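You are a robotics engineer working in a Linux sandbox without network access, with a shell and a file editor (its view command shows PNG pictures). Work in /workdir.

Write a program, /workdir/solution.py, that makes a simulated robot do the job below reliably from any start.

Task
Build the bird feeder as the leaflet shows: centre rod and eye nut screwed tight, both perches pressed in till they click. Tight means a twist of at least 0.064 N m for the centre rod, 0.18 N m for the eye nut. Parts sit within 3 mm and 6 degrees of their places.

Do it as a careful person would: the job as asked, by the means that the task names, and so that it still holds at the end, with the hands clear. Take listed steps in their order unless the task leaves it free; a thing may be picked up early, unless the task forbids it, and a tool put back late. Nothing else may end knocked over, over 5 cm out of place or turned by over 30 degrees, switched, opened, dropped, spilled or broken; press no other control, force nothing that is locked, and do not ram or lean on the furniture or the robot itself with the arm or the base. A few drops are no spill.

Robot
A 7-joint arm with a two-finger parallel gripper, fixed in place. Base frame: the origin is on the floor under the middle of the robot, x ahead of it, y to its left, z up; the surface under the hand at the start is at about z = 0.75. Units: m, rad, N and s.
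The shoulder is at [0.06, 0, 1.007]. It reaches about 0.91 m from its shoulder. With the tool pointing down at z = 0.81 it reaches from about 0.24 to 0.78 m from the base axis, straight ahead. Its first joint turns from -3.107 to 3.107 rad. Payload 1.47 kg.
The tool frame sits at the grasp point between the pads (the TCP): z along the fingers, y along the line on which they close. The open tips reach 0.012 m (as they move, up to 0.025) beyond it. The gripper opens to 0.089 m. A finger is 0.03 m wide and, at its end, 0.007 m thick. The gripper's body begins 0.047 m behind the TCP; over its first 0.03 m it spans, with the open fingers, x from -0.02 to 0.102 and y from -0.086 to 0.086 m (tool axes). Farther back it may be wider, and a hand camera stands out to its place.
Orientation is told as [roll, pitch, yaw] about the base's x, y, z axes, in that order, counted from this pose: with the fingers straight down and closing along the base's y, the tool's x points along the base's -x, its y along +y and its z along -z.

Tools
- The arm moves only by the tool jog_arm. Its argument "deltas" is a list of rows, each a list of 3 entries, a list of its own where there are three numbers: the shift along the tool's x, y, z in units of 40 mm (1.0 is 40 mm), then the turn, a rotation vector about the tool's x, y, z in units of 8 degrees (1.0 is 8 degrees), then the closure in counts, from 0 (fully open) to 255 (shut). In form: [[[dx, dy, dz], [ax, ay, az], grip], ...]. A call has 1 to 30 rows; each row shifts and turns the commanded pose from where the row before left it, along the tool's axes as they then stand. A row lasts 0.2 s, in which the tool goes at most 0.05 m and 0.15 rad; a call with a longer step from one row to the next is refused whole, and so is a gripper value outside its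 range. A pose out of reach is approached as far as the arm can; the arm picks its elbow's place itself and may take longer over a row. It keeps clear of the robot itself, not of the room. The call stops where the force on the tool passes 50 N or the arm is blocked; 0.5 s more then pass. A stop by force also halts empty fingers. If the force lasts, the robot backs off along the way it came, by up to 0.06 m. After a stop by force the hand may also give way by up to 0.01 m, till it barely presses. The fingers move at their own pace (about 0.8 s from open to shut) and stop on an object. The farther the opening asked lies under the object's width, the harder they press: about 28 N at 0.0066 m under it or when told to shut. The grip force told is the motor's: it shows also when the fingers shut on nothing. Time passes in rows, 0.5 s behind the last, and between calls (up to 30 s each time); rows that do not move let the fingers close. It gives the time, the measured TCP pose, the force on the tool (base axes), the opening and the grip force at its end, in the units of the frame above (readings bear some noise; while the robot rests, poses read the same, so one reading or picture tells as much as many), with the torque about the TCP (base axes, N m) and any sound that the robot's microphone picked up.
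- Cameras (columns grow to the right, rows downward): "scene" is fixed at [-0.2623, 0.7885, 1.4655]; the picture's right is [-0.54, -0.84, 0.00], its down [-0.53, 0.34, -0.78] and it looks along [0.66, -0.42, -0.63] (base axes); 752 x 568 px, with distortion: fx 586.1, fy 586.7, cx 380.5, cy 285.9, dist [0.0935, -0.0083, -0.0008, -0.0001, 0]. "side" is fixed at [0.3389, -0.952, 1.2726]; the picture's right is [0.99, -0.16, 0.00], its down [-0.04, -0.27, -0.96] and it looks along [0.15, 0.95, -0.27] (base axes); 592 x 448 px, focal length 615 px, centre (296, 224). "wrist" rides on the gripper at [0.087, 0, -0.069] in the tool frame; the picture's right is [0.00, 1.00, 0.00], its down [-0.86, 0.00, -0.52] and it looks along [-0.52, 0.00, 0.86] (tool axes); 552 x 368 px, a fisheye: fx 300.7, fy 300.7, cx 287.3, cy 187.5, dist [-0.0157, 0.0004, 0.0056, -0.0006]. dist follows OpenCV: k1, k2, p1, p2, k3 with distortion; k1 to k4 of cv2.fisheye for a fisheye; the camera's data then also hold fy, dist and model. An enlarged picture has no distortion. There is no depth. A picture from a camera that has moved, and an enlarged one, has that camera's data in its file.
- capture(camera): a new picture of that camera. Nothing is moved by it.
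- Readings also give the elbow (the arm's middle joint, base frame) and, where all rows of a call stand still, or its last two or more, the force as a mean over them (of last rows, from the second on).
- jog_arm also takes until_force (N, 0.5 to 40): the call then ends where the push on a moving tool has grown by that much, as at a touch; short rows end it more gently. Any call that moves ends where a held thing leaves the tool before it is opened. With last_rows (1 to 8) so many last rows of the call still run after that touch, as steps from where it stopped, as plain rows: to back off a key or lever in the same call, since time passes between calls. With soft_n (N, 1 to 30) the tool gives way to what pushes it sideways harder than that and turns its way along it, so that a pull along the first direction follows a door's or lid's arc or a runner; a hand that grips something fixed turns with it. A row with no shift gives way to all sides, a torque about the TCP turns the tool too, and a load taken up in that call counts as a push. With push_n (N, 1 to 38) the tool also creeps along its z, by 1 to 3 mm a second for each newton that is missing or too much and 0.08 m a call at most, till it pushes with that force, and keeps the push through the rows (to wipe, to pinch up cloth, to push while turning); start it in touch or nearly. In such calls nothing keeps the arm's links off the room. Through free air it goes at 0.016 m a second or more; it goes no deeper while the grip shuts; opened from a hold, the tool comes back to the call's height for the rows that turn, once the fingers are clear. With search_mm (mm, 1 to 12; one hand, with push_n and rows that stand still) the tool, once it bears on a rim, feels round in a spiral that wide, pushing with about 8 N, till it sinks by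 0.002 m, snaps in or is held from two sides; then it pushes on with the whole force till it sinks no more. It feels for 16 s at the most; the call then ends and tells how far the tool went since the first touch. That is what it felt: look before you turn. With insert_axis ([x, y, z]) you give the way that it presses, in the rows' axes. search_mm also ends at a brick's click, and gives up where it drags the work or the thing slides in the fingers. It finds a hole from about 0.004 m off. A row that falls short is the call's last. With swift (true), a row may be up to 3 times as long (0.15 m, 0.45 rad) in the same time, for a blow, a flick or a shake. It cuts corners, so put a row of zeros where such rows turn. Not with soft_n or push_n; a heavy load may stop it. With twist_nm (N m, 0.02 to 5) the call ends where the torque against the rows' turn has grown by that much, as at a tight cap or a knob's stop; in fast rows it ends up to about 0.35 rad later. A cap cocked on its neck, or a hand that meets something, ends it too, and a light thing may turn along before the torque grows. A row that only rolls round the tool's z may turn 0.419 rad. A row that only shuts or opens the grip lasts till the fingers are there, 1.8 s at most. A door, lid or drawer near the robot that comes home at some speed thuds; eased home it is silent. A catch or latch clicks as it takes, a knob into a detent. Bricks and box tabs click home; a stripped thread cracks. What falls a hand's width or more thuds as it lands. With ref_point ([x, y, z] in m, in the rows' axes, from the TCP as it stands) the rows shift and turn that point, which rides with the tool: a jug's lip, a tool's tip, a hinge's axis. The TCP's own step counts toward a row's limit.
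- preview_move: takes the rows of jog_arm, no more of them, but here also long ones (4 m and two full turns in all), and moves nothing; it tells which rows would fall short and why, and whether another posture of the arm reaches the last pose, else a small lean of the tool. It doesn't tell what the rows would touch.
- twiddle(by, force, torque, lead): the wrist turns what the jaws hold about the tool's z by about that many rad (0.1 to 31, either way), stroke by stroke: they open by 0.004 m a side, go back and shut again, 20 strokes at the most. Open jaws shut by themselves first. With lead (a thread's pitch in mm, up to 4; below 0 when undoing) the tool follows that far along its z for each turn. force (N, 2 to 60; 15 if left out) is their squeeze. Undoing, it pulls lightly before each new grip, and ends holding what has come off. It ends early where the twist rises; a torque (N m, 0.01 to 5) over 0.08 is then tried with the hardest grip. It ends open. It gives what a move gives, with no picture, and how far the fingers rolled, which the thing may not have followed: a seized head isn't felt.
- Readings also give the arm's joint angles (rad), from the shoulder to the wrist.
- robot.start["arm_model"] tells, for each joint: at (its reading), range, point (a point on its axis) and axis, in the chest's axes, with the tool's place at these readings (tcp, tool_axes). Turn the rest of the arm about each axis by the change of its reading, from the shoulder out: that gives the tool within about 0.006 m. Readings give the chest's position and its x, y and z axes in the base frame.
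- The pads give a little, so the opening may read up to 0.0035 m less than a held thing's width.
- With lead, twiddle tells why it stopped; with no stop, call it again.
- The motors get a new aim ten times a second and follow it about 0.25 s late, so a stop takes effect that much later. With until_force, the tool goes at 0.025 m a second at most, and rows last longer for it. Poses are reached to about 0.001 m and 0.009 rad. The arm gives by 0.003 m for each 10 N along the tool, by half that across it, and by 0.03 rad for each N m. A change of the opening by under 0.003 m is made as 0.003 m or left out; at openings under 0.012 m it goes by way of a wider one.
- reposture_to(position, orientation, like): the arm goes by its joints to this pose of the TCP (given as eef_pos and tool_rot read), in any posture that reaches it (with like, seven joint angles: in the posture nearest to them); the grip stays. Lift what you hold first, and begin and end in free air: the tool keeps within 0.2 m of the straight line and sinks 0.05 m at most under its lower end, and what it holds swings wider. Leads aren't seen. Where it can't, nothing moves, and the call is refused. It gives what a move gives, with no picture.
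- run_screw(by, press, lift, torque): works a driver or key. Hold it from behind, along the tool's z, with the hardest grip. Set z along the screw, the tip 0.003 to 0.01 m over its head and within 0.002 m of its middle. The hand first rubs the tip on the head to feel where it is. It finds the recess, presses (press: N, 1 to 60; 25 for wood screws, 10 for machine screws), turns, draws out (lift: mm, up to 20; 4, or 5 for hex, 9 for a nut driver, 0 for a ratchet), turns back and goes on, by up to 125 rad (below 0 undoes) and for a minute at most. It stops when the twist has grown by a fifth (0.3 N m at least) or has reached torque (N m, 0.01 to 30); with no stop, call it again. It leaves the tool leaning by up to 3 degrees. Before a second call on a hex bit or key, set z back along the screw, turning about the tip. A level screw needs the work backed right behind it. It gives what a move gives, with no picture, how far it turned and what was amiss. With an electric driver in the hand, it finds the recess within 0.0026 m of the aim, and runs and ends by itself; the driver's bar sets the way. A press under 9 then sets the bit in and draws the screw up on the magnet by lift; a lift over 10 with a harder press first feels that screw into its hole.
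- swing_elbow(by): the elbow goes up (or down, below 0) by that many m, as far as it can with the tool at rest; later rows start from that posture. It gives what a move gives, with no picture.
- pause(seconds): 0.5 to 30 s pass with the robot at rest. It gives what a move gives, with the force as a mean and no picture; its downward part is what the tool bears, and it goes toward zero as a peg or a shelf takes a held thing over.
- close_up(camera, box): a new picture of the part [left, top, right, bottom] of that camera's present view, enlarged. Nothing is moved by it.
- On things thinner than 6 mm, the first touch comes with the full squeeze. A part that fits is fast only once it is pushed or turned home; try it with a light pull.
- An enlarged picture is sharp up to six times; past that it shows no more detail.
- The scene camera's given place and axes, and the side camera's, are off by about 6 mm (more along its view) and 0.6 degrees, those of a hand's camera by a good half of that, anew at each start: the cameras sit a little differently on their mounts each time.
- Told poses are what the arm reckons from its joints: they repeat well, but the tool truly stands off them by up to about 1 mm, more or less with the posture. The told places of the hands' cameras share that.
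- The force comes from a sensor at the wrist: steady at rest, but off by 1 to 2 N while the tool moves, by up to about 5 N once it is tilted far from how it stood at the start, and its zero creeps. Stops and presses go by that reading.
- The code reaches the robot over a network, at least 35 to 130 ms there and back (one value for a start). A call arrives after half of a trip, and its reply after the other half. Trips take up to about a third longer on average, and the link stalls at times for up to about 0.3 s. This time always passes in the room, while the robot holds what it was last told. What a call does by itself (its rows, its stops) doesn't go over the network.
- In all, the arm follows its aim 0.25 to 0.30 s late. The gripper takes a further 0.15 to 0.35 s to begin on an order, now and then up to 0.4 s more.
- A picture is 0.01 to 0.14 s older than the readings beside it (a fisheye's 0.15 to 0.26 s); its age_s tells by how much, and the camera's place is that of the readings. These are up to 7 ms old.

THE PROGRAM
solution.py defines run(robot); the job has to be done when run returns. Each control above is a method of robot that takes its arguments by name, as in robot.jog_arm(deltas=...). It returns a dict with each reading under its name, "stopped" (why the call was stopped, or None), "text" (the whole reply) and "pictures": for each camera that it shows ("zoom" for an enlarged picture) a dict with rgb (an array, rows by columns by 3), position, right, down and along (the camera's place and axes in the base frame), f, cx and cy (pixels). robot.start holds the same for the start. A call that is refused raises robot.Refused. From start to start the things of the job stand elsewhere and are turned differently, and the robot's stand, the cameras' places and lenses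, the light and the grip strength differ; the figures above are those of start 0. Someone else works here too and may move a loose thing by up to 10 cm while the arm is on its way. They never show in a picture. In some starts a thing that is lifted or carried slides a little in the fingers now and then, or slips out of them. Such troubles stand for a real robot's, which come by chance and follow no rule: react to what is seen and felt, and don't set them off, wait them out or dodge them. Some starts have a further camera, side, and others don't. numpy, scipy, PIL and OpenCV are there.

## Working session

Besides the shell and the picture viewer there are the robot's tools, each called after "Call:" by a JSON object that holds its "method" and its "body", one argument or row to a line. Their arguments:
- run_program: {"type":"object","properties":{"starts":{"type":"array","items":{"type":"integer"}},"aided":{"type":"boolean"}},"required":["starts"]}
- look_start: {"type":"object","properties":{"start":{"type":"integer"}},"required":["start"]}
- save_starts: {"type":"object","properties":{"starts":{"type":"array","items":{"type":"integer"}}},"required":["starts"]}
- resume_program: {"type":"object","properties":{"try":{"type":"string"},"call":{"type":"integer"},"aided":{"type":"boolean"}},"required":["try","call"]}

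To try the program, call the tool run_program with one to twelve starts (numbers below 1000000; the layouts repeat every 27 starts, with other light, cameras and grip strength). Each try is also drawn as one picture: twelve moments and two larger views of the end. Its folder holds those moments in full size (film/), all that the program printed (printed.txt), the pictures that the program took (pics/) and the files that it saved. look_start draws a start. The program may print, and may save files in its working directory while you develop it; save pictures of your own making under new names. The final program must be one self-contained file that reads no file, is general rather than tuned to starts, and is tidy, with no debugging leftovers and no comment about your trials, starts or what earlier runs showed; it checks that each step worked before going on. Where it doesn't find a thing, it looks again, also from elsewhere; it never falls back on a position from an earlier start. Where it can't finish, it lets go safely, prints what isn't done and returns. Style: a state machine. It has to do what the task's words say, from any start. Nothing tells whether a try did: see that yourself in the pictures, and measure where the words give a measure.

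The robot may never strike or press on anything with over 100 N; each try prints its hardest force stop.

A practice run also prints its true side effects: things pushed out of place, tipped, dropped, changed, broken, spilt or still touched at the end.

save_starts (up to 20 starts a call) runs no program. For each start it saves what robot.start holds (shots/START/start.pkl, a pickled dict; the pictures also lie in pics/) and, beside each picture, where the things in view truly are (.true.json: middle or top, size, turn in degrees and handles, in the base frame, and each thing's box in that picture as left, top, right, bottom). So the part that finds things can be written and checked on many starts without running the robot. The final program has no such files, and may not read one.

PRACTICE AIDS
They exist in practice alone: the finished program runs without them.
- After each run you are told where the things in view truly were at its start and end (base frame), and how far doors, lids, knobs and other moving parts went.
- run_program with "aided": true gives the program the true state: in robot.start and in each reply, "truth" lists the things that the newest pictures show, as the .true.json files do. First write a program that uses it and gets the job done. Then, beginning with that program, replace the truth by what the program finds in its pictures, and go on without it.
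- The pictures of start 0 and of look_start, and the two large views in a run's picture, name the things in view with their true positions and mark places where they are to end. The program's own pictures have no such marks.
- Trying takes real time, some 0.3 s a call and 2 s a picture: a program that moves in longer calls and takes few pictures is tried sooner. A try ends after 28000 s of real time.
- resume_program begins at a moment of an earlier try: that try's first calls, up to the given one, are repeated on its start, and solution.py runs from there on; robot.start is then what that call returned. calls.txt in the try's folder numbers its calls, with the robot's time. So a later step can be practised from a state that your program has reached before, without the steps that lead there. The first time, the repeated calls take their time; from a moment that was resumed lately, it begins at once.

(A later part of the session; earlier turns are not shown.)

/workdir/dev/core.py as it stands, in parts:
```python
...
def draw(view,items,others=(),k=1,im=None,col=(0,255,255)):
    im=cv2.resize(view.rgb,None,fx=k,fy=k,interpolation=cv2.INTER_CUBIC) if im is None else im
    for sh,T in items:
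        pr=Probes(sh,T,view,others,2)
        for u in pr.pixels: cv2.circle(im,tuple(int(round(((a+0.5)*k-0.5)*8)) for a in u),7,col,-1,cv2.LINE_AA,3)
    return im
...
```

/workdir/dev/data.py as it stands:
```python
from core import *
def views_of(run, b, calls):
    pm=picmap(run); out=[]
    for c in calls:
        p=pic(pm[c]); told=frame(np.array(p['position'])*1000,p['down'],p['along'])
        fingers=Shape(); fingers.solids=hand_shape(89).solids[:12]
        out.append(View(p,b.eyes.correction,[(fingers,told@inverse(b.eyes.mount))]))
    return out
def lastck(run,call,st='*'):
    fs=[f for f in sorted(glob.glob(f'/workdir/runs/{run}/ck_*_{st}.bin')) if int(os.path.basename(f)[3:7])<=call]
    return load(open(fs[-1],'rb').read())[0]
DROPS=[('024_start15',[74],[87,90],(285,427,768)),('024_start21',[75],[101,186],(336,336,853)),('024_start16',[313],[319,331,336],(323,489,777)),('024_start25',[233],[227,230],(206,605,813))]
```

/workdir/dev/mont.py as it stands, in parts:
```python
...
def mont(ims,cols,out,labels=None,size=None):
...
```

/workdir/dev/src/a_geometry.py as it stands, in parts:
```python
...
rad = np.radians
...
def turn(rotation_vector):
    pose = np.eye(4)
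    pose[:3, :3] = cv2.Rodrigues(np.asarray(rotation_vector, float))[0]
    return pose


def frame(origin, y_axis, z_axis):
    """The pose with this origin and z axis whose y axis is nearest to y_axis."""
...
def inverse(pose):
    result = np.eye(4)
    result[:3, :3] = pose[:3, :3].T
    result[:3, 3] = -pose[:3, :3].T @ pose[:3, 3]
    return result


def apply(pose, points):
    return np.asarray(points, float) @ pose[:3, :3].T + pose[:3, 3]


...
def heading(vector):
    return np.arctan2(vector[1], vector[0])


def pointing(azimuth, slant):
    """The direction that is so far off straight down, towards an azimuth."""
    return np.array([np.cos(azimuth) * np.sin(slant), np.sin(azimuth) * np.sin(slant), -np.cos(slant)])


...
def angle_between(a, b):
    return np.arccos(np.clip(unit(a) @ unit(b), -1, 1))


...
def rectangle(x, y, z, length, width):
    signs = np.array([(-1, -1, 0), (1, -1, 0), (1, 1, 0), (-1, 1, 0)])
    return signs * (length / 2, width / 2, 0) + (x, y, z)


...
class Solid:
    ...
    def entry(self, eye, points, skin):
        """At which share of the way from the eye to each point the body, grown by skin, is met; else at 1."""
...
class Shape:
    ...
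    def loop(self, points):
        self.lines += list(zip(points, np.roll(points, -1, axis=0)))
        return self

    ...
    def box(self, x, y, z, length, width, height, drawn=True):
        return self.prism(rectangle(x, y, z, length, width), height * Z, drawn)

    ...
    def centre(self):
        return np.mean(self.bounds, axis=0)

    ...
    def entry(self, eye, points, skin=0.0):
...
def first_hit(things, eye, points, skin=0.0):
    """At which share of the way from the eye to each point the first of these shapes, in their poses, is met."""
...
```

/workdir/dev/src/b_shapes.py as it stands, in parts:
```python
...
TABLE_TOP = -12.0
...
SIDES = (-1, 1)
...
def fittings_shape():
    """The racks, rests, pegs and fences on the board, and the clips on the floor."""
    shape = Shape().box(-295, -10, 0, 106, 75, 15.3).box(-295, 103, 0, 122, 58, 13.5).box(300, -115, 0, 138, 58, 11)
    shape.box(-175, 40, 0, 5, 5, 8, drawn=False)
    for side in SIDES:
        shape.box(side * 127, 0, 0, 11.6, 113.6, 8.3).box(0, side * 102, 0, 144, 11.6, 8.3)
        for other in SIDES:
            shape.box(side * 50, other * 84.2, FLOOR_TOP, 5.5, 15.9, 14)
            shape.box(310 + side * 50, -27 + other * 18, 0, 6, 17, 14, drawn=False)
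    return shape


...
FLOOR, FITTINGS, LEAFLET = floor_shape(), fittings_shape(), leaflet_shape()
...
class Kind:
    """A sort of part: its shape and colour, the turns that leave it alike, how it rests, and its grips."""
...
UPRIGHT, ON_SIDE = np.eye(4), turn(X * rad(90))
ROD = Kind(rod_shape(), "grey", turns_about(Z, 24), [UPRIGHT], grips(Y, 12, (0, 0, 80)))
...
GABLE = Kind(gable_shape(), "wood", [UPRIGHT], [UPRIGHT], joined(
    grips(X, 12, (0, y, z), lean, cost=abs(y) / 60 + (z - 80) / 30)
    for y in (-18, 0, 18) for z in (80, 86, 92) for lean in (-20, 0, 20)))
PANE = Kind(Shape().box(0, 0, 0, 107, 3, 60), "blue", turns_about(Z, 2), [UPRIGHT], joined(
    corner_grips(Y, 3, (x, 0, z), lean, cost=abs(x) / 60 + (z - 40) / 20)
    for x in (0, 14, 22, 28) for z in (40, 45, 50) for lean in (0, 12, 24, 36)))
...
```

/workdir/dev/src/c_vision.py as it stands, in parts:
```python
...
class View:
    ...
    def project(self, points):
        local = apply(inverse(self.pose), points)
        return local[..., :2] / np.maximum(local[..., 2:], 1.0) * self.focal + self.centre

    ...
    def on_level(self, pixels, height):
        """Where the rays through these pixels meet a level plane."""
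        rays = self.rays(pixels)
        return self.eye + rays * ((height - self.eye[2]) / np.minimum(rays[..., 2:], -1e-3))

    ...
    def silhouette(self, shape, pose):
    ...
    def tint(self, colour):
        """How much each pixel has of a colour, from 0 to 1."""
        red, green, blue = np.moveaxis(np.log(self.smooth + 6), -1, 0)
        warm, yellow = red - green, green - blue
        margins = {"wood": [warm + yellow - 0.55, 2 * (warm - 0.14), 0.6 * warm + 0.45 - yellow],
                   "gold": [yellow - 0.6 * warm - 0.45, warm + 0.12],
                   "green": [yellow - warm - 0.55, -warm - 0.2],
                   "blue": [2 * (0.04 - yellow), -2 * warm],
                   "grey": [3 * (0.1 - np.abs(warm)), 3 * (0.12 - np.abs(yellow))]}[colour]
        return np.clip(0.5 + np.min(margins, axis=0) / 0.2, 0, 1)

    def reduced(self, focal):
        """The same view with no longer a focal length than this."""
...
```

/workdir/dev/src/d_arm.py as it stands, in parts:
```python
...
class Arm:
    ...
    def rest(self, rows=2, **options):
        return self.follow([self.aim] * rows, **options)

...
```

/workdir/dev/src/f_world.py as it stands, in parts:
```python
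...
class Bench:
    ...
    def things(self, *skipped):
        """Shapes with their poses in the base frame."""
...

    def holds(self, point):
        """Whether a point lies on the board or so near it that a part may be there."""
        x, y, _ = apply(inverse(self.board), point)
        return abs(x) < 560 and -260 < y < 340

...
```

View /tmp/a.png

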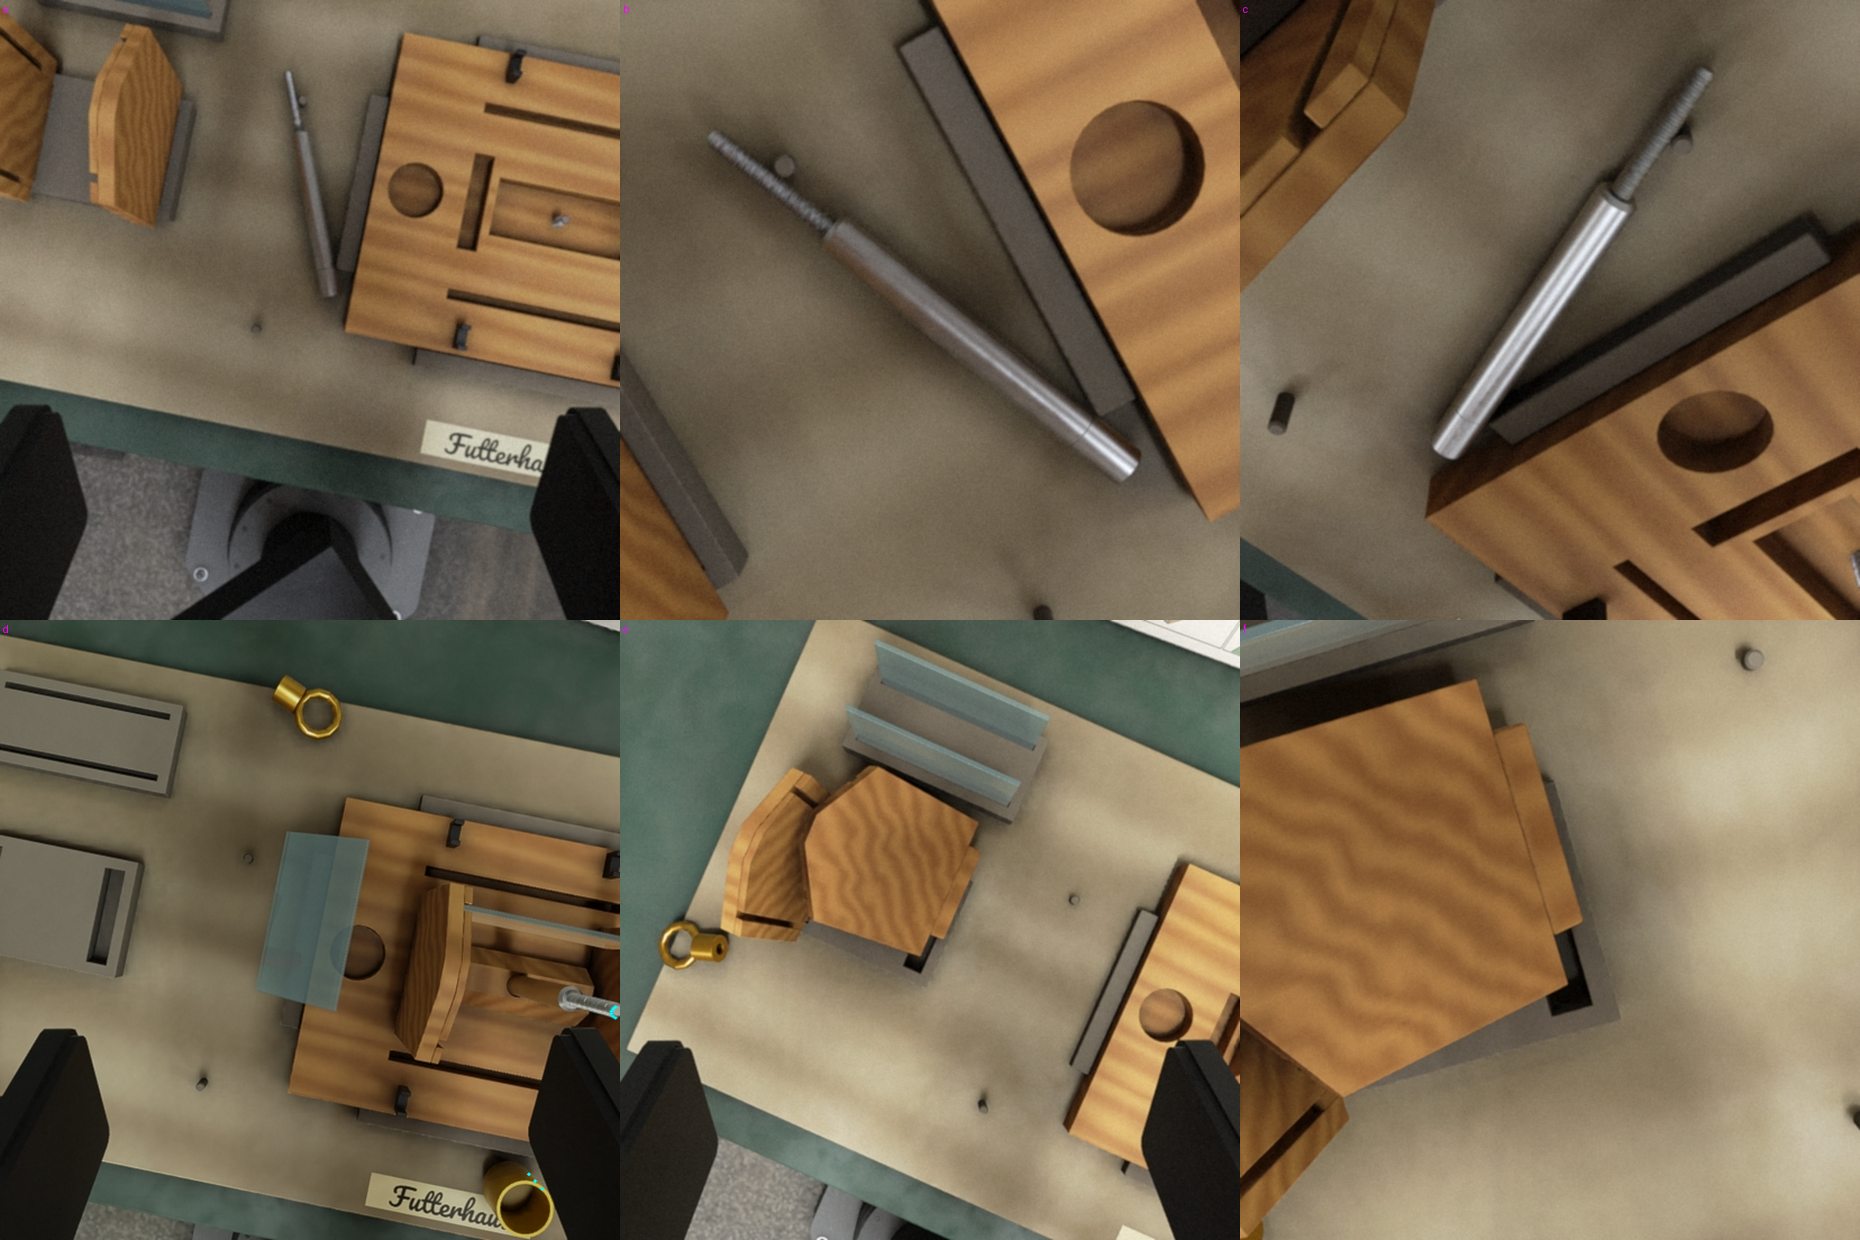

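```bash
cd /workdir/dev; cat > hunt2.py <<'E'
CHANCE = np.random.default_rng(0)


def spread_evenly(weights, count):
    """So many indices, each standing for an equal share of the weights."""
    return np.searchsorted(np.cumsum(weights), (np.arange(count) + 0.5) / count * weights.sum())


def random_turns(sizes):
    return Rotation.from_rotvec(CHANCE.normal(size=sizes.shape) * sizes).as_matrix()


class Sketch:
    """Points on the outlines and the faces of a shape, counted from its middle, as seen from many directions."""

    EDGES, SPOTS = 64, 32

    def __init__(self, shape):
        index = np.arange(200) + 0.5
        self.directions = pointing(2.39996 * index, np.arccos(1 - index / 100)).T
        self.radius = np.linalg.norm(shape.corners - shape.centre, axis=1).max()
        sides = [self.side(shape, direction) for direction in self.directions]
        self.points, self.tangents, self.lengths = (np.array(column, np.float32) for column in zip(*sides))

    def side(self, shape, direction):
        eye = shape.centre + 400 * direction
        lines = shape.outline(eye)
        runs = lines[:, 1] - lines[:, 0]
        index, share = along_lines(np.linalg.norm(runs, axis=1) / 1.5)
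        points = lines[index, 0] + share * runs[index]
        lengths = (np.linalg.norm(np.cross(runs, direction), axis=1) / np.bincount(index))[index]
        lengths *= shape.entry(eye, points, -0.25) == 1
        edges = spread_evenly(lengths, self.EDGES)
        behind = apply(frame(shape.centre, Y + 0.1 * X, direction),
                       np.mgrid[-1.4:1.4:70j, -1.4:1.4:70j, -1:0].reshape(3, -1).T * self.radius)
        shares = shape.entry(eye, behind)
        spots = spread_evenly(shares < 1, self.SPOTS)
        spots = eye + shares[spots, None] * (behind[spots] - eye)
        return np.concatenate([points[edges], spots]) - shape.centre, runs[index[edges]], lengths.sum()

    def facing(self, turns, towards):
        """For each turn of the shape, the index of the side that faces that way."""
        return ((towards[..., None, :] @ turns)[:, 0] @ self.directions.T).argmax(1)


def along_lines(counts):
    """For points spread along lines, so many on each: the index of each point's line, and its share of the way."""
    counts = np.clip(counts, 1, 150).astype(int)
    return (np.repeat(np.arange(len(counts)), counts),
            np.concatenate([(np.arange(count) + 0.5) / count for count in counts])[:, None])


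class Evidence:
    """What a picture shows that no known thing accounts for: edges, sorted by their direction, and a colour."""

    TURNS = 8
    BLURS = (3.5, 1.8, 0.9)

    def __init__(self, view, colour, things, alike, level):
        distance = np.linalg.norm(view.on_level(view.centre * 0 + view.size / 2, level) - view.eye)
        self.view = view = view.reduced(1.8 * distance)
        self.scale = view.focal / distance
        columns, rows = np.meshgrid(*[np.arange(size, dtype=np.float32) for size in view.size])
        far = view.eye + 2000 * view.rays(np.dstack([columns, rows])[1::3, 1::3])
        depth = 2000 * first_hit([*things, *view.blockers], view.eye, far.reshape(-1, 3)).reshape(far.shape[:2])
        self.depth = cv2.resize(depth.astype(np.float32), view.size.tolist(), interpolation=cv2.INTER_NEAREST)
        blocked = self.covered(view.blockers)
        tint = cv2.morphologyEx(view.tint(colour), cv2.MORPH_CLOSE, np.ones((3, 3), np.uint8))
        self.colour = np.where(blocked | self.covered(alike) & (tint > 0.5), 0, 2 * tint - 1)

        sharp = view.tones - cv2.GaussianBlur(view.tones, (0, 0), 2.5)
        slopes = np.gradient(2 * sharp - sharp.mean(2, keepdims=True), axis=(1, 0))
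        tensor = ((slopes[0] + 1j * slopes[1]) ** 2).mean(2)
        strength, across = np.sqrt(np.abs(tensor)), np.angle(tensor) / 2
        beside = [cv2.remap(strength, columns + side * np.cos(across), rows + side * np.sin(across), cv2.INTER_LINEAR)
                  for side in SIDES]
        edges = (strength >= np.maximum(*beside)) * strength ** 4 / (strength ** 4 + 0.03 ** 4) * ~blocked
        self.along = across + np.pi / 2
        self.fresh = np.zeros_like(edges)
        self.edges = np.zeros((len(self.BLURS), self.TURNS, *edges.shape), np.float32)
        for k, known in enumerate(self.known_edges(things)):
            fresh = edges * np.maximum(np.cos(2 * self.along - 2 * np.pi * k / self.TURNS), 0) ** 3 * (known == 0)
            fresh = fresh.astype(np.float32)
            self.fresh += fresh
            clutter = cv2.blur(fresh, (31, 31)) * 6 * self.scale
            for level, blur in enumerate(np.multiply(self.BLURS, self.scale)):
                near = np.tanh(3.5 * blur * cv2.GaussianBlur(fresh, (0, 0), blur)) - 0.2 - np.minimum(clutter, 0.3)
                self.edges[level, k] = np.where(known | blocked, np.maximum(near, 0), near)

    def covered(self, things):
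        masks = [self.view.silhouette(shape, pose) for shape, pose in things] + [np.zeros(self.depth.shape, np.uint8)]
        return cv2.dilate(np.max(masks, axis=0), np.ones((5, 5), np.uint8)) > 0

    def known_edges(self, things):
        """For each direction, where the picture is bound to have edges."""
        view, masks = self.view, np.zeros((self.TURNS, *self.depth.shape), np.uint8)
        for shape, pose in things:
            lines = apply(pose, shape.outline(apply(inverse(pose), view.eye)))
            runs = np.diff(view.project(lines), axis=1)[:, 0]
            index, share = along_lines(np.linalg.norm(lines[:, 1] - lines[:, 0], axis=1))
            points = lines[index, 0] + share * (lines[index, 1] - lines[index, 0])
            turns = np.rint(heading(runs[index].T) / np.pi * self.TURNS).astype(int)
            rows, columns, seen = self.find(apply(inverse(view.pose), points))
            for near in (-2, -1, 0, 1, 2):
                masks[(turns[seen] + near) % self.TURNS, rows[seen], columns[seen]] = 1
        width = 2 * round(2 * self.scale) + 1
        return [cv2.dilate(mask, np.ones((width, width), np.uint8)) > 0 for mask in masks]

    def find(self, local):
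        """The rows and columns of points in the camera's frame, and whether they are in sight."""
        pixels = local[..., :2] * (self.view.focal / np.maximum(local[..., 2:], 1)) + self.view.centre.astype(np.float32)
        pixels = (pixels + 0.5).astype(np.int32)
        columns, rows = (np.clip(pixels[..., k], 0, self.view.size[k] - 1) for k in (0, 1))
        shown = (columns == pixels[..., 0]) & (rows == pixels[..., 1])
        return rows, columns, shown & (local[..., 2] < self.depth[rows, columns] + 4)

    def merit(self, sketch, turns, centres, level, weight):
        """For each pose, the length of outline that is borne out by edges and colour."""
        view, edges = self.view, slice(Sketch.EDGES)
        sides = sketch.facing(turns, view.eye - centres)
        into_view = (turns.transpose(0, 2, 1) @ view.pose[:3, :3]).astype(np.float32)
        local = sketch.points[sides] @ into_view + apply(inverse(view.pose), centres).astype(np.float32)[:, None]
        runs = sketch.tangents[sides] @ into_view
        runs = runs[..., :2] * local[:, edges, 2:] - local[:, edges, :2] * runs[..., 2:]
        directions = np.rint(np.arctan2(runs[..., 1], runs[..., 0]) * (self.TURNS / np.pi)).astype(int) % self.TURNS
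        rows, columns, seen = self.find(local)
        outline = self.edges[level][directions, rows[:, edges], columns[:, edges]] * seen[:, edges]
        faces = (self.colour[rows, columns] * seen)[:, Sketch.EDGES:]
        return (outline.mean(1) + weight * faces.mean(1)) * sketch.lengths[sides]


class Hunt2:
    """Looks in pictures for a sort of part, lying in any way, by breeding poses that bear out the evidence."""

    def __init__(self, kind, views, bench, *skipped):
        self.kind, self.views, self.bench = kind, views, bench
        if not hasattr(kind, "sketch"): kind.sketch = Sketch(kind.shape)
        self.sketch = kind.sketch
        self.others = bench.things(*skipped)
        alike = [part.shape for part in bench.parts if part.kind.colour == kind.colour] + [LEAFLET]
        alike += {"wood": [FLOOR], "grey": [FITTINGS]}.get(kind.colour, [])
        alike = [(shape, pose) for shape, pose in self.others if shape in alike]
        self.evidence = [Evidence(view, kind.colour, self.others, alike, bench.level) for view in views]
        self.weight = 0.1 if kind.colour == "grey" else 0.6
        ground = apply(bench.board, np.mgrid[-600:600:3, -300:360:3, TABLE_TOP:TABLE_TOP + 1].reshape(3, -1).T)
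        self.relief = (1 - first_hit(self.others, apply(bench.board, 1e5 * Z), ground)).reshape(400, -1) * 1e5 + TABLE_TOP

    def floating(self, turns, centres):
        """How high each pose hovers over the things under it."""
        under = self.sketch.points[self.sketch.facing(turns, -Z)] @ turns.transpose(0, 2, 1) + centres[:, None]
        x, y, z = np.moveaxis(apply(inverse(self.bench.board), under), -1, 0)
        rows, columns = (np.clip((along / 3 + middle).astype(int), 0, size - 1)
                         for along, middle, size in zip((x, y), (200.5, 100.5), self.relief.shape))
        relief = self.relief[rows, columns]
        return (z - np.where(relief > z.max(1, keepdims=True) + 10, 0, relief)).min(1)

    def merit(self, turns, centres, level):
        merit = sum(evidence.merit(self.sketch, turns, centres, level, self.weight) for evidence in self.evidence)
        return merit * (1 - 0.02 * np.minimum(np.abs(self.floating(turns, centres)), 20))

    def seeds(self, evidence, near, count):
        """Poses, at rest or propped up, that each put one point of the outline on a fresh edge."""
        view, sketch = evidence.view, self.sketch
        rows, columns = np.nonzero(evidence.fresh > 0.5)
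        pixels = np.column_stack([columns, rows])
        points = view.on_level(pixels, self.bench.level + 10)
        hue = cv2.dilate(evidence.colour, np.ones((5, 5), np.uint8))[rows, columns]
        odds = np.exp(4 * self.weight * hue) * self.bench.holds(points) + 1e-9
        if near is not None:
            odds /= 1 + (np.linalg.norm((points - near)[:, :2], axis=1) / (sketch.radius + 40)) ** 4
        chosen = spread_evenly(odds, count)
        pixels, along = pixels[chosen], evidence.along[rows, columns][chosen]
        rays = view.rays(pixels)
        normals = np.cross(rays, view.rays(pixels + np.column_stack([np.cos(along), np.sin(along)])))
        rests = CHANCE.choice([rest[:3, :3] for rest in self.kind.rests], count)
        tilts = CHANCE.choice([0, 0.2, 0.45], (count, 1)) * (1, 1, 0)
        turns = random_turns(tilts * 0 + 9 * Z) @ random_turns(tilts) @ rests
        picked = sketch.facing(turns, -rays), CHANCE.integers(Sketch.EDGES, size=count)
        runs = (turns @ sketch.tangents[picked][..., None])[..., 0]
        level = np.linalg.norm(normals[:, :2], axis=1) * np.linalg.norm(runs[:, :2], axis=1) + 1e-12
        yaws = (heading(normals.T) - heading(runs.T)
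                + CHANCE.choice(SIDES, count) * np.arccos(np.clip(-normals[:, 2] * runs[:, 2] / level, -1, 1)))
        turns = Rotation.from_rotvec(np.outer(yaws, Z)).as_matrix() @ turns
        centres = view.on_level(pixels, self.bench.level + 20) - (turns @ sketch.points[picked][..., None])[..., 0]
        for _ in range(2):
            centres -= rays * (self.floating(turns, centres) / np.minimum(rays[:, 2], -0.2))[:, None]
        return turns, centres

    def varied(self, turns, centres, size):
        """Poses a little off these: shifted, turned about a point of the shape, or moved along a line of sight."""
        count = len(turns)
        sizes = size * np.exp(0.7 * CHANCE.normal(size=(count, 1)))
        some = CHANCE.random((3, count, 1)) < 0.6
        pivots = (turns @ CHANCE.choice(self.sketch.points.reshape(-1, 3), count)[..., None])[..., 0]
        swings = random_turns(sizes / self.sketch.radius * (Z + some[0] * (1.5, 1.5, 0)))
        sights = centres - CHANCE.choice([view.eye for view in self.views], count)
        sights /= np.linalg.norm(sights, axis=1, keepdims=True)
        shifts = 0.6 * some[1] * CHANCE.normal(size=(count, 3)) + 1.5 * some[2] * sights * CHANCE.normal(size=(count, 1))
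        return swings @ turns, centres + pivots - (swings @ pivots[..., None])[..., 0] + sizes * shifts

    def breed(self, near, extra):
        """The poses that are left when the better half of many has been varied again and again."""
        shape = self.kind.shape
        seeds = [(np.array([pose[:3, :3]]), apply(pose, [shape.centre])) for pose in extra]
        for evidence in self.evidence:
            if (evidence.fresh > 0.5).any():
                turns, centres = self.seeds(evidence, near, 20000)
                best = np.argsort(-evidence.merit(self.sketch, turns, centres, 0, self.weight))[:600 // len(self.views)]
                seeds.append((turns[best], centres[best]))
        turns, centres = (np.concatenate(column) for column in zip(*seeds))
        for keep, level, size in ((600, 0, 4), (300, 0, 4), (150, 1, 3), (60, 1, 2), (24, 2, 1.2)):
            merit = self.merit(turns, centres, level)
            best = np.argsort(-merit)[:keep]
            turns, centres, merit = turns[best], centres[best], merit[best]
            for _ in range(5):
                brood = 3000 // len(merit)
                new = self.varied(np.repeat(turns, brood, 0), np.repeat(centres, brood, 0), size)
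                rated = self.merit(*new, level)
                best = rated.reshape(-1, brood).argmax(1) + brood * np.arange(len(merit))
                better = rated[best] > merit
                turns[better], centres[better], merit[better] = (values[best[better]] for values in (*new, rated))
        return [(merit[k], frame(centres[k] - turns[k] @ shape.centre, *turns[k].T[1:])) for k in np.argsort(-merit)]
E
python - <<'E'
def sub(f,a,b):
    s=open(f).read(); assert s.count(a)==1,(f,a,s.count(a)); open(f,'w').write(s.replace(a,b))
sub('src/f_world.py','''        """Whether a point lies on the board or so near it that a part may be there."""
        x, y, _ = apply(inverse(self.board), point)
        return abs(x) < 560 and -260 < y < 340''','''        """Whether points lie on the board or so near it that a part may be there."""
        x, y, _ = apply(inverse(self.board), points).T
        return (np.abs(x) < 560) & (np.abs(y - 40) < 300)''')
sub('src/f_world.py','def holds(self, point):','def holds(self, points):')
sub('src/b_shapes.py','''    shape.box(-175, 40, 0, 5, 5, 8, drawn=False)
''','''    shape.box(-175, 40, 0, 5, 5, 8, drawn=False).box(-175, -105, 0, 5, 5, 15, drawn=False)
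    for side in SIDES:
        shape.loop(rectangle(-295 + side * 40, -10, 15.3, 12.9, 60.8)).loop(rectangle(-295, 103 + side * 20, 13.5, 109.5, 4))
        shape.loop(rectangle(300, -115 + side * 20, 11, 126, 7))
''')
E
cat > t20.py <<'E'
from data import *
from PIL import Image
exec(open('hunt2.py').read())
R={k:v for k,v in zip('x',[0])}
ROD.rests=Kind(ROD.shape,'',[],[UPRIGHT,ON_SIDE],[]).rests
GABLE.rests=Kind(GABLE.shape,'',[],[UPRIGHT,turn(Y*rad(90)),turn(-Y*rad(90))],[]).rests
PANE.rests=Kind(PANE.shape,'',[],[UPRIGHT,ON_SIDE],[]).rests
CASES=DROPS+[('022_start7',[110],[115,118],None),('022_start15',[724],[729,732],None)]
ims=[];lab=[]
for run,wide,close,tr in CASES:
    b=lastck(run,wide[0],'search'); part=b.part; near=apply(b.bench.pose(part),part.shape.centre)
    for calls in (wide,close):
        vs=views_of(run,b,calls); t=time.time()
        h=Hunt2(part.kind,vs,b.bench,part); t1=time.time()
        res=h.breed(near,[]); t2=time.time()
        m,P=res[0]
        print(run,calls,f'{t1-t:.1f} {t2-t1:.1f}',[round(float(r[0])) for r in res[::3]],apply(P,part.shape.centre),tr,round(np.degrees(angle_between(P[:3,2],Z))))
        ims.append(draw(vs[-1],[(part.shape,P)],h.others)); lab.append(run)
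        if calls is wide:
            e=h.evidence[0]; im=np.dstack([np.clip(e.fresh,0,1),np.clip(e.fresh,0,1),e.colour*0.5+0.5]); ims.append((im*255).astype(np.uint8)); lab.append('')
mont([Image.fromarray(i) for i in ims],6,'/tmp/a.png',lab,330)
E
python t20.py
```

```text
024_start15 [74] 0.5 1.1 [42, 39, 37, 36, 35, 35, 34, 33] [284.85 427.09 768.58] (285, 427, 768) 90
024_start15 [87, 90] 0.2 1.7 [164, 159, 158, 157, 157, 156, 155, 153] [285.16 426.69 767.16] (285, 427, 768) 91
024_start21 [75] 0.2 1.1 [52, 46, 41, 40, 39, 35, 34, 32] [250.71 188.68 768.39] (336, 336, 853) 101
024_start21 [101, 186] 0.4 1.8 [131, 126, 125, 121, 117, 115, 108, 107] [616.72 438.27 773.24] (336, 336, 853) 84
024_start16 [313] 0.4 1.1 [41, 35, 34, 31, 30, 28, 27, 23] [415.12 287.22 806.38] (323, 489, 777) 66
024_start16 [319, 331, 336] 0.3 2.4 [50, 45, 43, 40, 38, 36, 35, 31] [525.07 635.57 811.49] (323, 489, 777) 122
024_start25 [233] 0.5 1.0 [451, 437, 432, 423, 422, 419, 416, 405] [206.33 612.97 786.48] (206, 605, 813) 96
024_start25 [227, 230] 0.2 1.7 [825, 782, 776, 772, 771, 769, 764, 757] [206.4  603.45 813.44] (206, 605, 813) 55
022_start7 [110] 0.2 1.1 [83, 82, 81, 78, 74, 72, 69, 61] [423.17 303.16 787.61] None 94
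022_start7 [115, 118] 0.2 1.8 [26, 25, 24, 24, 23, 22, 21, 20] [293.26 132.96 750.58] None 90
022_start15 [724] 0.2 1.1 [287, 286, 283, 280, 278, 275, 270, 264] [317.59 203.58 770.36] None 79
022_start15 [729, 732] 0.2 1.7 [495, 490, 483, 473, 471, 468, 461, 458] [318.47 203.7  771.08] None 77
```

View /tmp/a.png

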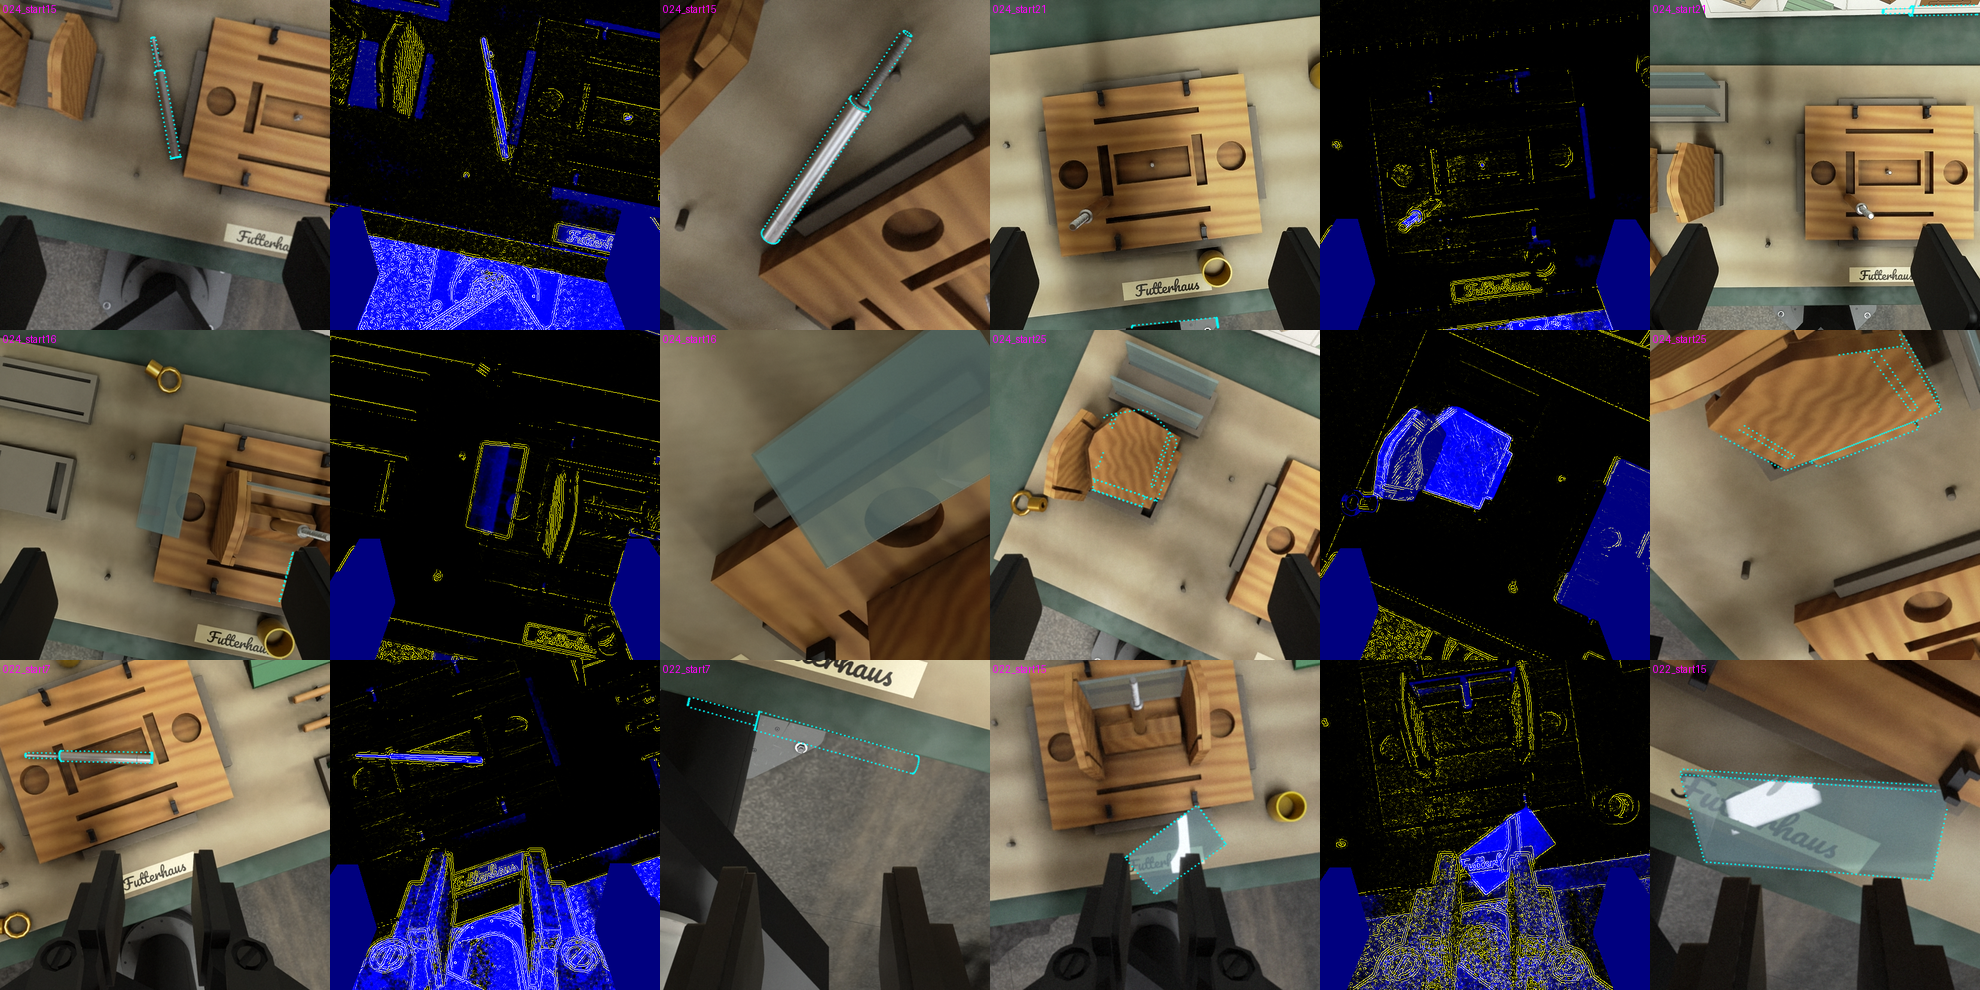

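```bash
cd /workdir/dev; python - <<'E'
from data import *
# colour of the pane over several grounds
for run,c,pts in (('024_start16',313,[(262,250),(290,240),(300,300),(310,220)]),('024_start16',331,[(100,100),(200,250),(290,250),(250,350)]),('022_start15',724,[(290,330),(330,290)]),('024_start25',233,[(290,50),(280,110)]),('024_start15',74,[(100,10)])):
    b=lastck(run,c,'search'); v=views_of(run,b,[c])[0]
    L=np.log(v.smooth+6)
    print(run,c,[(round(float(L[y,x,0]-L[y,x,1]),2),round(float(L[y,x,1]-L[y,x,2]),2)) for x,y in pts+[(150,380),(500,250)]])
E
```

```text
024_start16 313 [(-0.17, 0.07), (-0.19, 0.04), (-0.18, 0.04), (-0.14, 0.08), (0.09, 0.23), (0.43, 0.68)]
024_start16 331 [(-0.19, 0.05), (-0.06, 0.04), (-0.1, 0.11), (-0.18, 0.05), (0.09, 0.25), (0.49, 0.63)]
022_start15 724 [(-0.17, 0.02), (-0.04, -0.01), (0.09, 0.19), (0.24, 0.81)]
024_start25 233 [(-0.12, 0.05), (-0.07, 0.04), (0.09, 0.2), (0.27, 0.43)]
024_start15 74 [(0.08, 0.11), (-0.16, 0.07), (0.28, 0.42)]
```

```bash
cd /workdir/dev; python - <<'E'
def sub(f,a,b):
    s=open(f).read(); assert s.count(a)==1,(f,a,s.count(a)); open(f,'w').write(s.replace(a,b))
sub('src/c_vision.py','"blue": [2 * (0.04 - yellow), -2 * warm],','"blue": [2 * (0.15 - yellow), -2 * warm],')
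s=open('hunt2.py').read()
a=s.index('    def __init__(self, view, colour, things'); b=s.index('        self.along = across')
s=s[:a]+'''    def __init__(self, view, colour, things, bench):
        distance = np.linalg.norm(view.on_level(view.size / 2, bench.level) - view.eye)
        self.view = view = view.reduced(1.8 * distance)
        self.scale = view.focal / distance
        columns, rows = np.meshgrid(*[np.arange(size, dtype=np.float32) for size in view.size])
        far = view.eye + 2000 * view.rays(np.dstack([columns, rows])[1::3, 1::3])
        depth = 2000 * first_hit([*things, *view.blockers], view.eye, far.reshape(-1, 3)).reshape(far.shape[:2])
        self.depth = cv2.resize(depth.astype(np.float32), view.size.tolist(), interpolation=cv2.INTER_NEAREST)
        blocked = self.covered(view.blockers + [thing for thing in things if thing[0] is LEAFLET])
        blocked |= ~bench.holds(view.on_level(np.dstack([columns, rows]), bench.level))
        alike = self.covered([thing for thing in things if thing[0] in bench.coloured(colour)])
        if colour in ("blue", "grey"):
            alike |= ~self.covered(things)
        tint = cv2.morphologyEx(view.tint(colour), cv2.MORPH_CLOSE, np.ones((3, 3), np.uint8))
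        self.colour = np.where(blocked | alike & (tint > 0.5), 0, 2 * tint - 1)

        tones = 2 * view.tones - view.tones.mean(2, keepdims=True)
        slopes, broad = (np.dot(np.stack(np.gradient(image, axis=(1, 0)), -1), (1, 1j)).astype(np.complex64)
                         for image in (tones, cv2.GaussianBlur(tones, (0, 0), 2.5)))
        tensor = (slopes ** 2).mean(2)
        strength, across = np.sqrt(np.abs(tensor)), np.angle(tensor) / 2
        beside = [cv2.remap(strength, columns + side * np.cos(across), rows + side * np.sin(across), cv2.INTER_LINEAR)
                  for side in SIDES]
        sharp = np.maximum(((slopes - broad) * slopes.conj()).real.mean(2) / (strength + 1e-6), 0)
        faint = max(0.025, 3.5 * np.median(sharp))
        edges = (strength >= np.maximum(*beside)) * sharp ** 4 / (sharp ** 4 + faint ** 4) * ~blocked
'''+s[b:]
a=s.index('        alike = [part.shape for part in bench.parts'); b=s.index('        self.weight =')
s=s[:a]+'        self.evidence = [Evidence(view, kind.colour, self.others, bench) for view in views]\n'+s[b:]
s=s.replace('self.weight = 0.1 if kind.colour == "grey" else 0.6','self.weight = {"grey": 0.1, "blue": 0.3}.get(kind.colour, 0.6)')
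s=s.replace('odds = np.exp(4 * self.weight * hue) * self.bench.holds(points) + 1e-9','odds = np.exp(4 * self.weight * hue)')
open('hunt2.py','w').write(s)
sub('src/f_world.py','''        x, y, _ = apply(inverse(self.board), points).T
        return (np.abs(x) < 560) & (np.abs(y - 40) < 300)''','''        local = apply(inverse(self.board), points)
        return (np.abs(local[..., 0]) < 560) & (np.abs(local[..., 1] - 70) < 270)

    def coloured(self, colour):
        """The shapes that have a colour."""
        shapes = [part.shape for part in self.parts if part.kind.colour == colour]
        return shapes + {"wood": [FLOOR], "grey": [FITTINGS], "blue": [FITTINGS]}.get(colour, [])''')
E
python t20.py
```

```text
024_start15 [74] 0.6 1.1 [20, 19, 17, 17, 12, 11, 10, 8] [284.66 426.89 769.01] (285, 427, 768) 89
024_start15 [87, 90] 0.2 1.8 [111, 109, 108, 107, 106, 105, 104, 97] [284.6  426.95 767.57] (285, 427, 768) 89
024_start21 [75] 0.3 1.1 [37, 34, 31, 28, 27, 26, 25, 23] [235.66 198.03 763.42] (336, 336, 853) 84
024_start21 [101, 186] 0.5 1.9 [90, 86, 83, 82, 81, 80, 79, 76] [463.79 589.53 767.13] (336, 336, 853) 92
024_start16 [313] 0.5 1.0 [245, 219, 216, 213, 211, 210, 203, 200] [324.62 488.21 778.83] (323, 489, 777) 60
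024_start16 [319, 331, 336] 0.4 2.4 [647, 634, 632, 631, 627, 625, 607, 596] [324.53 488.03 777.74] (323, 489, 777) 63
024_start25 [233] 0.6 1.0 [446, 439, 424, 416, 414, 408, 404, 396] [206.86 612.79 788.24] (206, 605, 813) 95
024_start25 [227, 230] 0.3 1.8 [806, 697, 695, 690, 687, 673, 671, 662] [206.52 603.79 813.67] (206, 605, 813) 55
022_start7 [110] 0.3 1.1 [46, 36, 34, 32, 30, 30, 28, 21] [422.99 306.39 778.47] None 93
022_start7 [115, 118] 0.3 1.7 [39, 36, 35, 35, 34, 33, 33, 29] [282.87 146.06 756.3 ] None 89
022_start15 [724] 0.3 1.0 [194, 192, 192, 187, 186, 185, 183, 182] [317.59 203.36 770.65] None 78
022_start15 [729, 732] 0.2 1.8 [374, 373, 372, 370, 370, 361, 348, 343] [318.23 203.52 770.91] None 78
```

```bash
cd /workdir/dev; cat > t21.py <<'E'
from data import *
from PIL import Image
exec(open('hunt2.py').read())
ims=[]
for run,c in (('024_start15',74),('024_start15',87),('024_start21',75),('022_start7',110)):
    b=lastck(run,c,'search'); part=b.part
    v=views_of(run,b,[c])[0]
    e=Evidence(v,'grey',b.bench.things(part),b.bench)
    ims+=[e.view.rgb,(np.dstack([np.clip(e.fresh,0,1),np.clip(e.edges[2].max(0),0,1),np.clip(e.edges[2].max(0),0,1)])*255).astype(np.uint8)]
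    print(e.scale)
mont([Image.fromarray(i) for i in ims],4,'/tmp/a.png',['']*8,500)
E
python t21.py
```

```text
1.3643708734693794
1.8
1.343880891438673
1.3630893551804484
```

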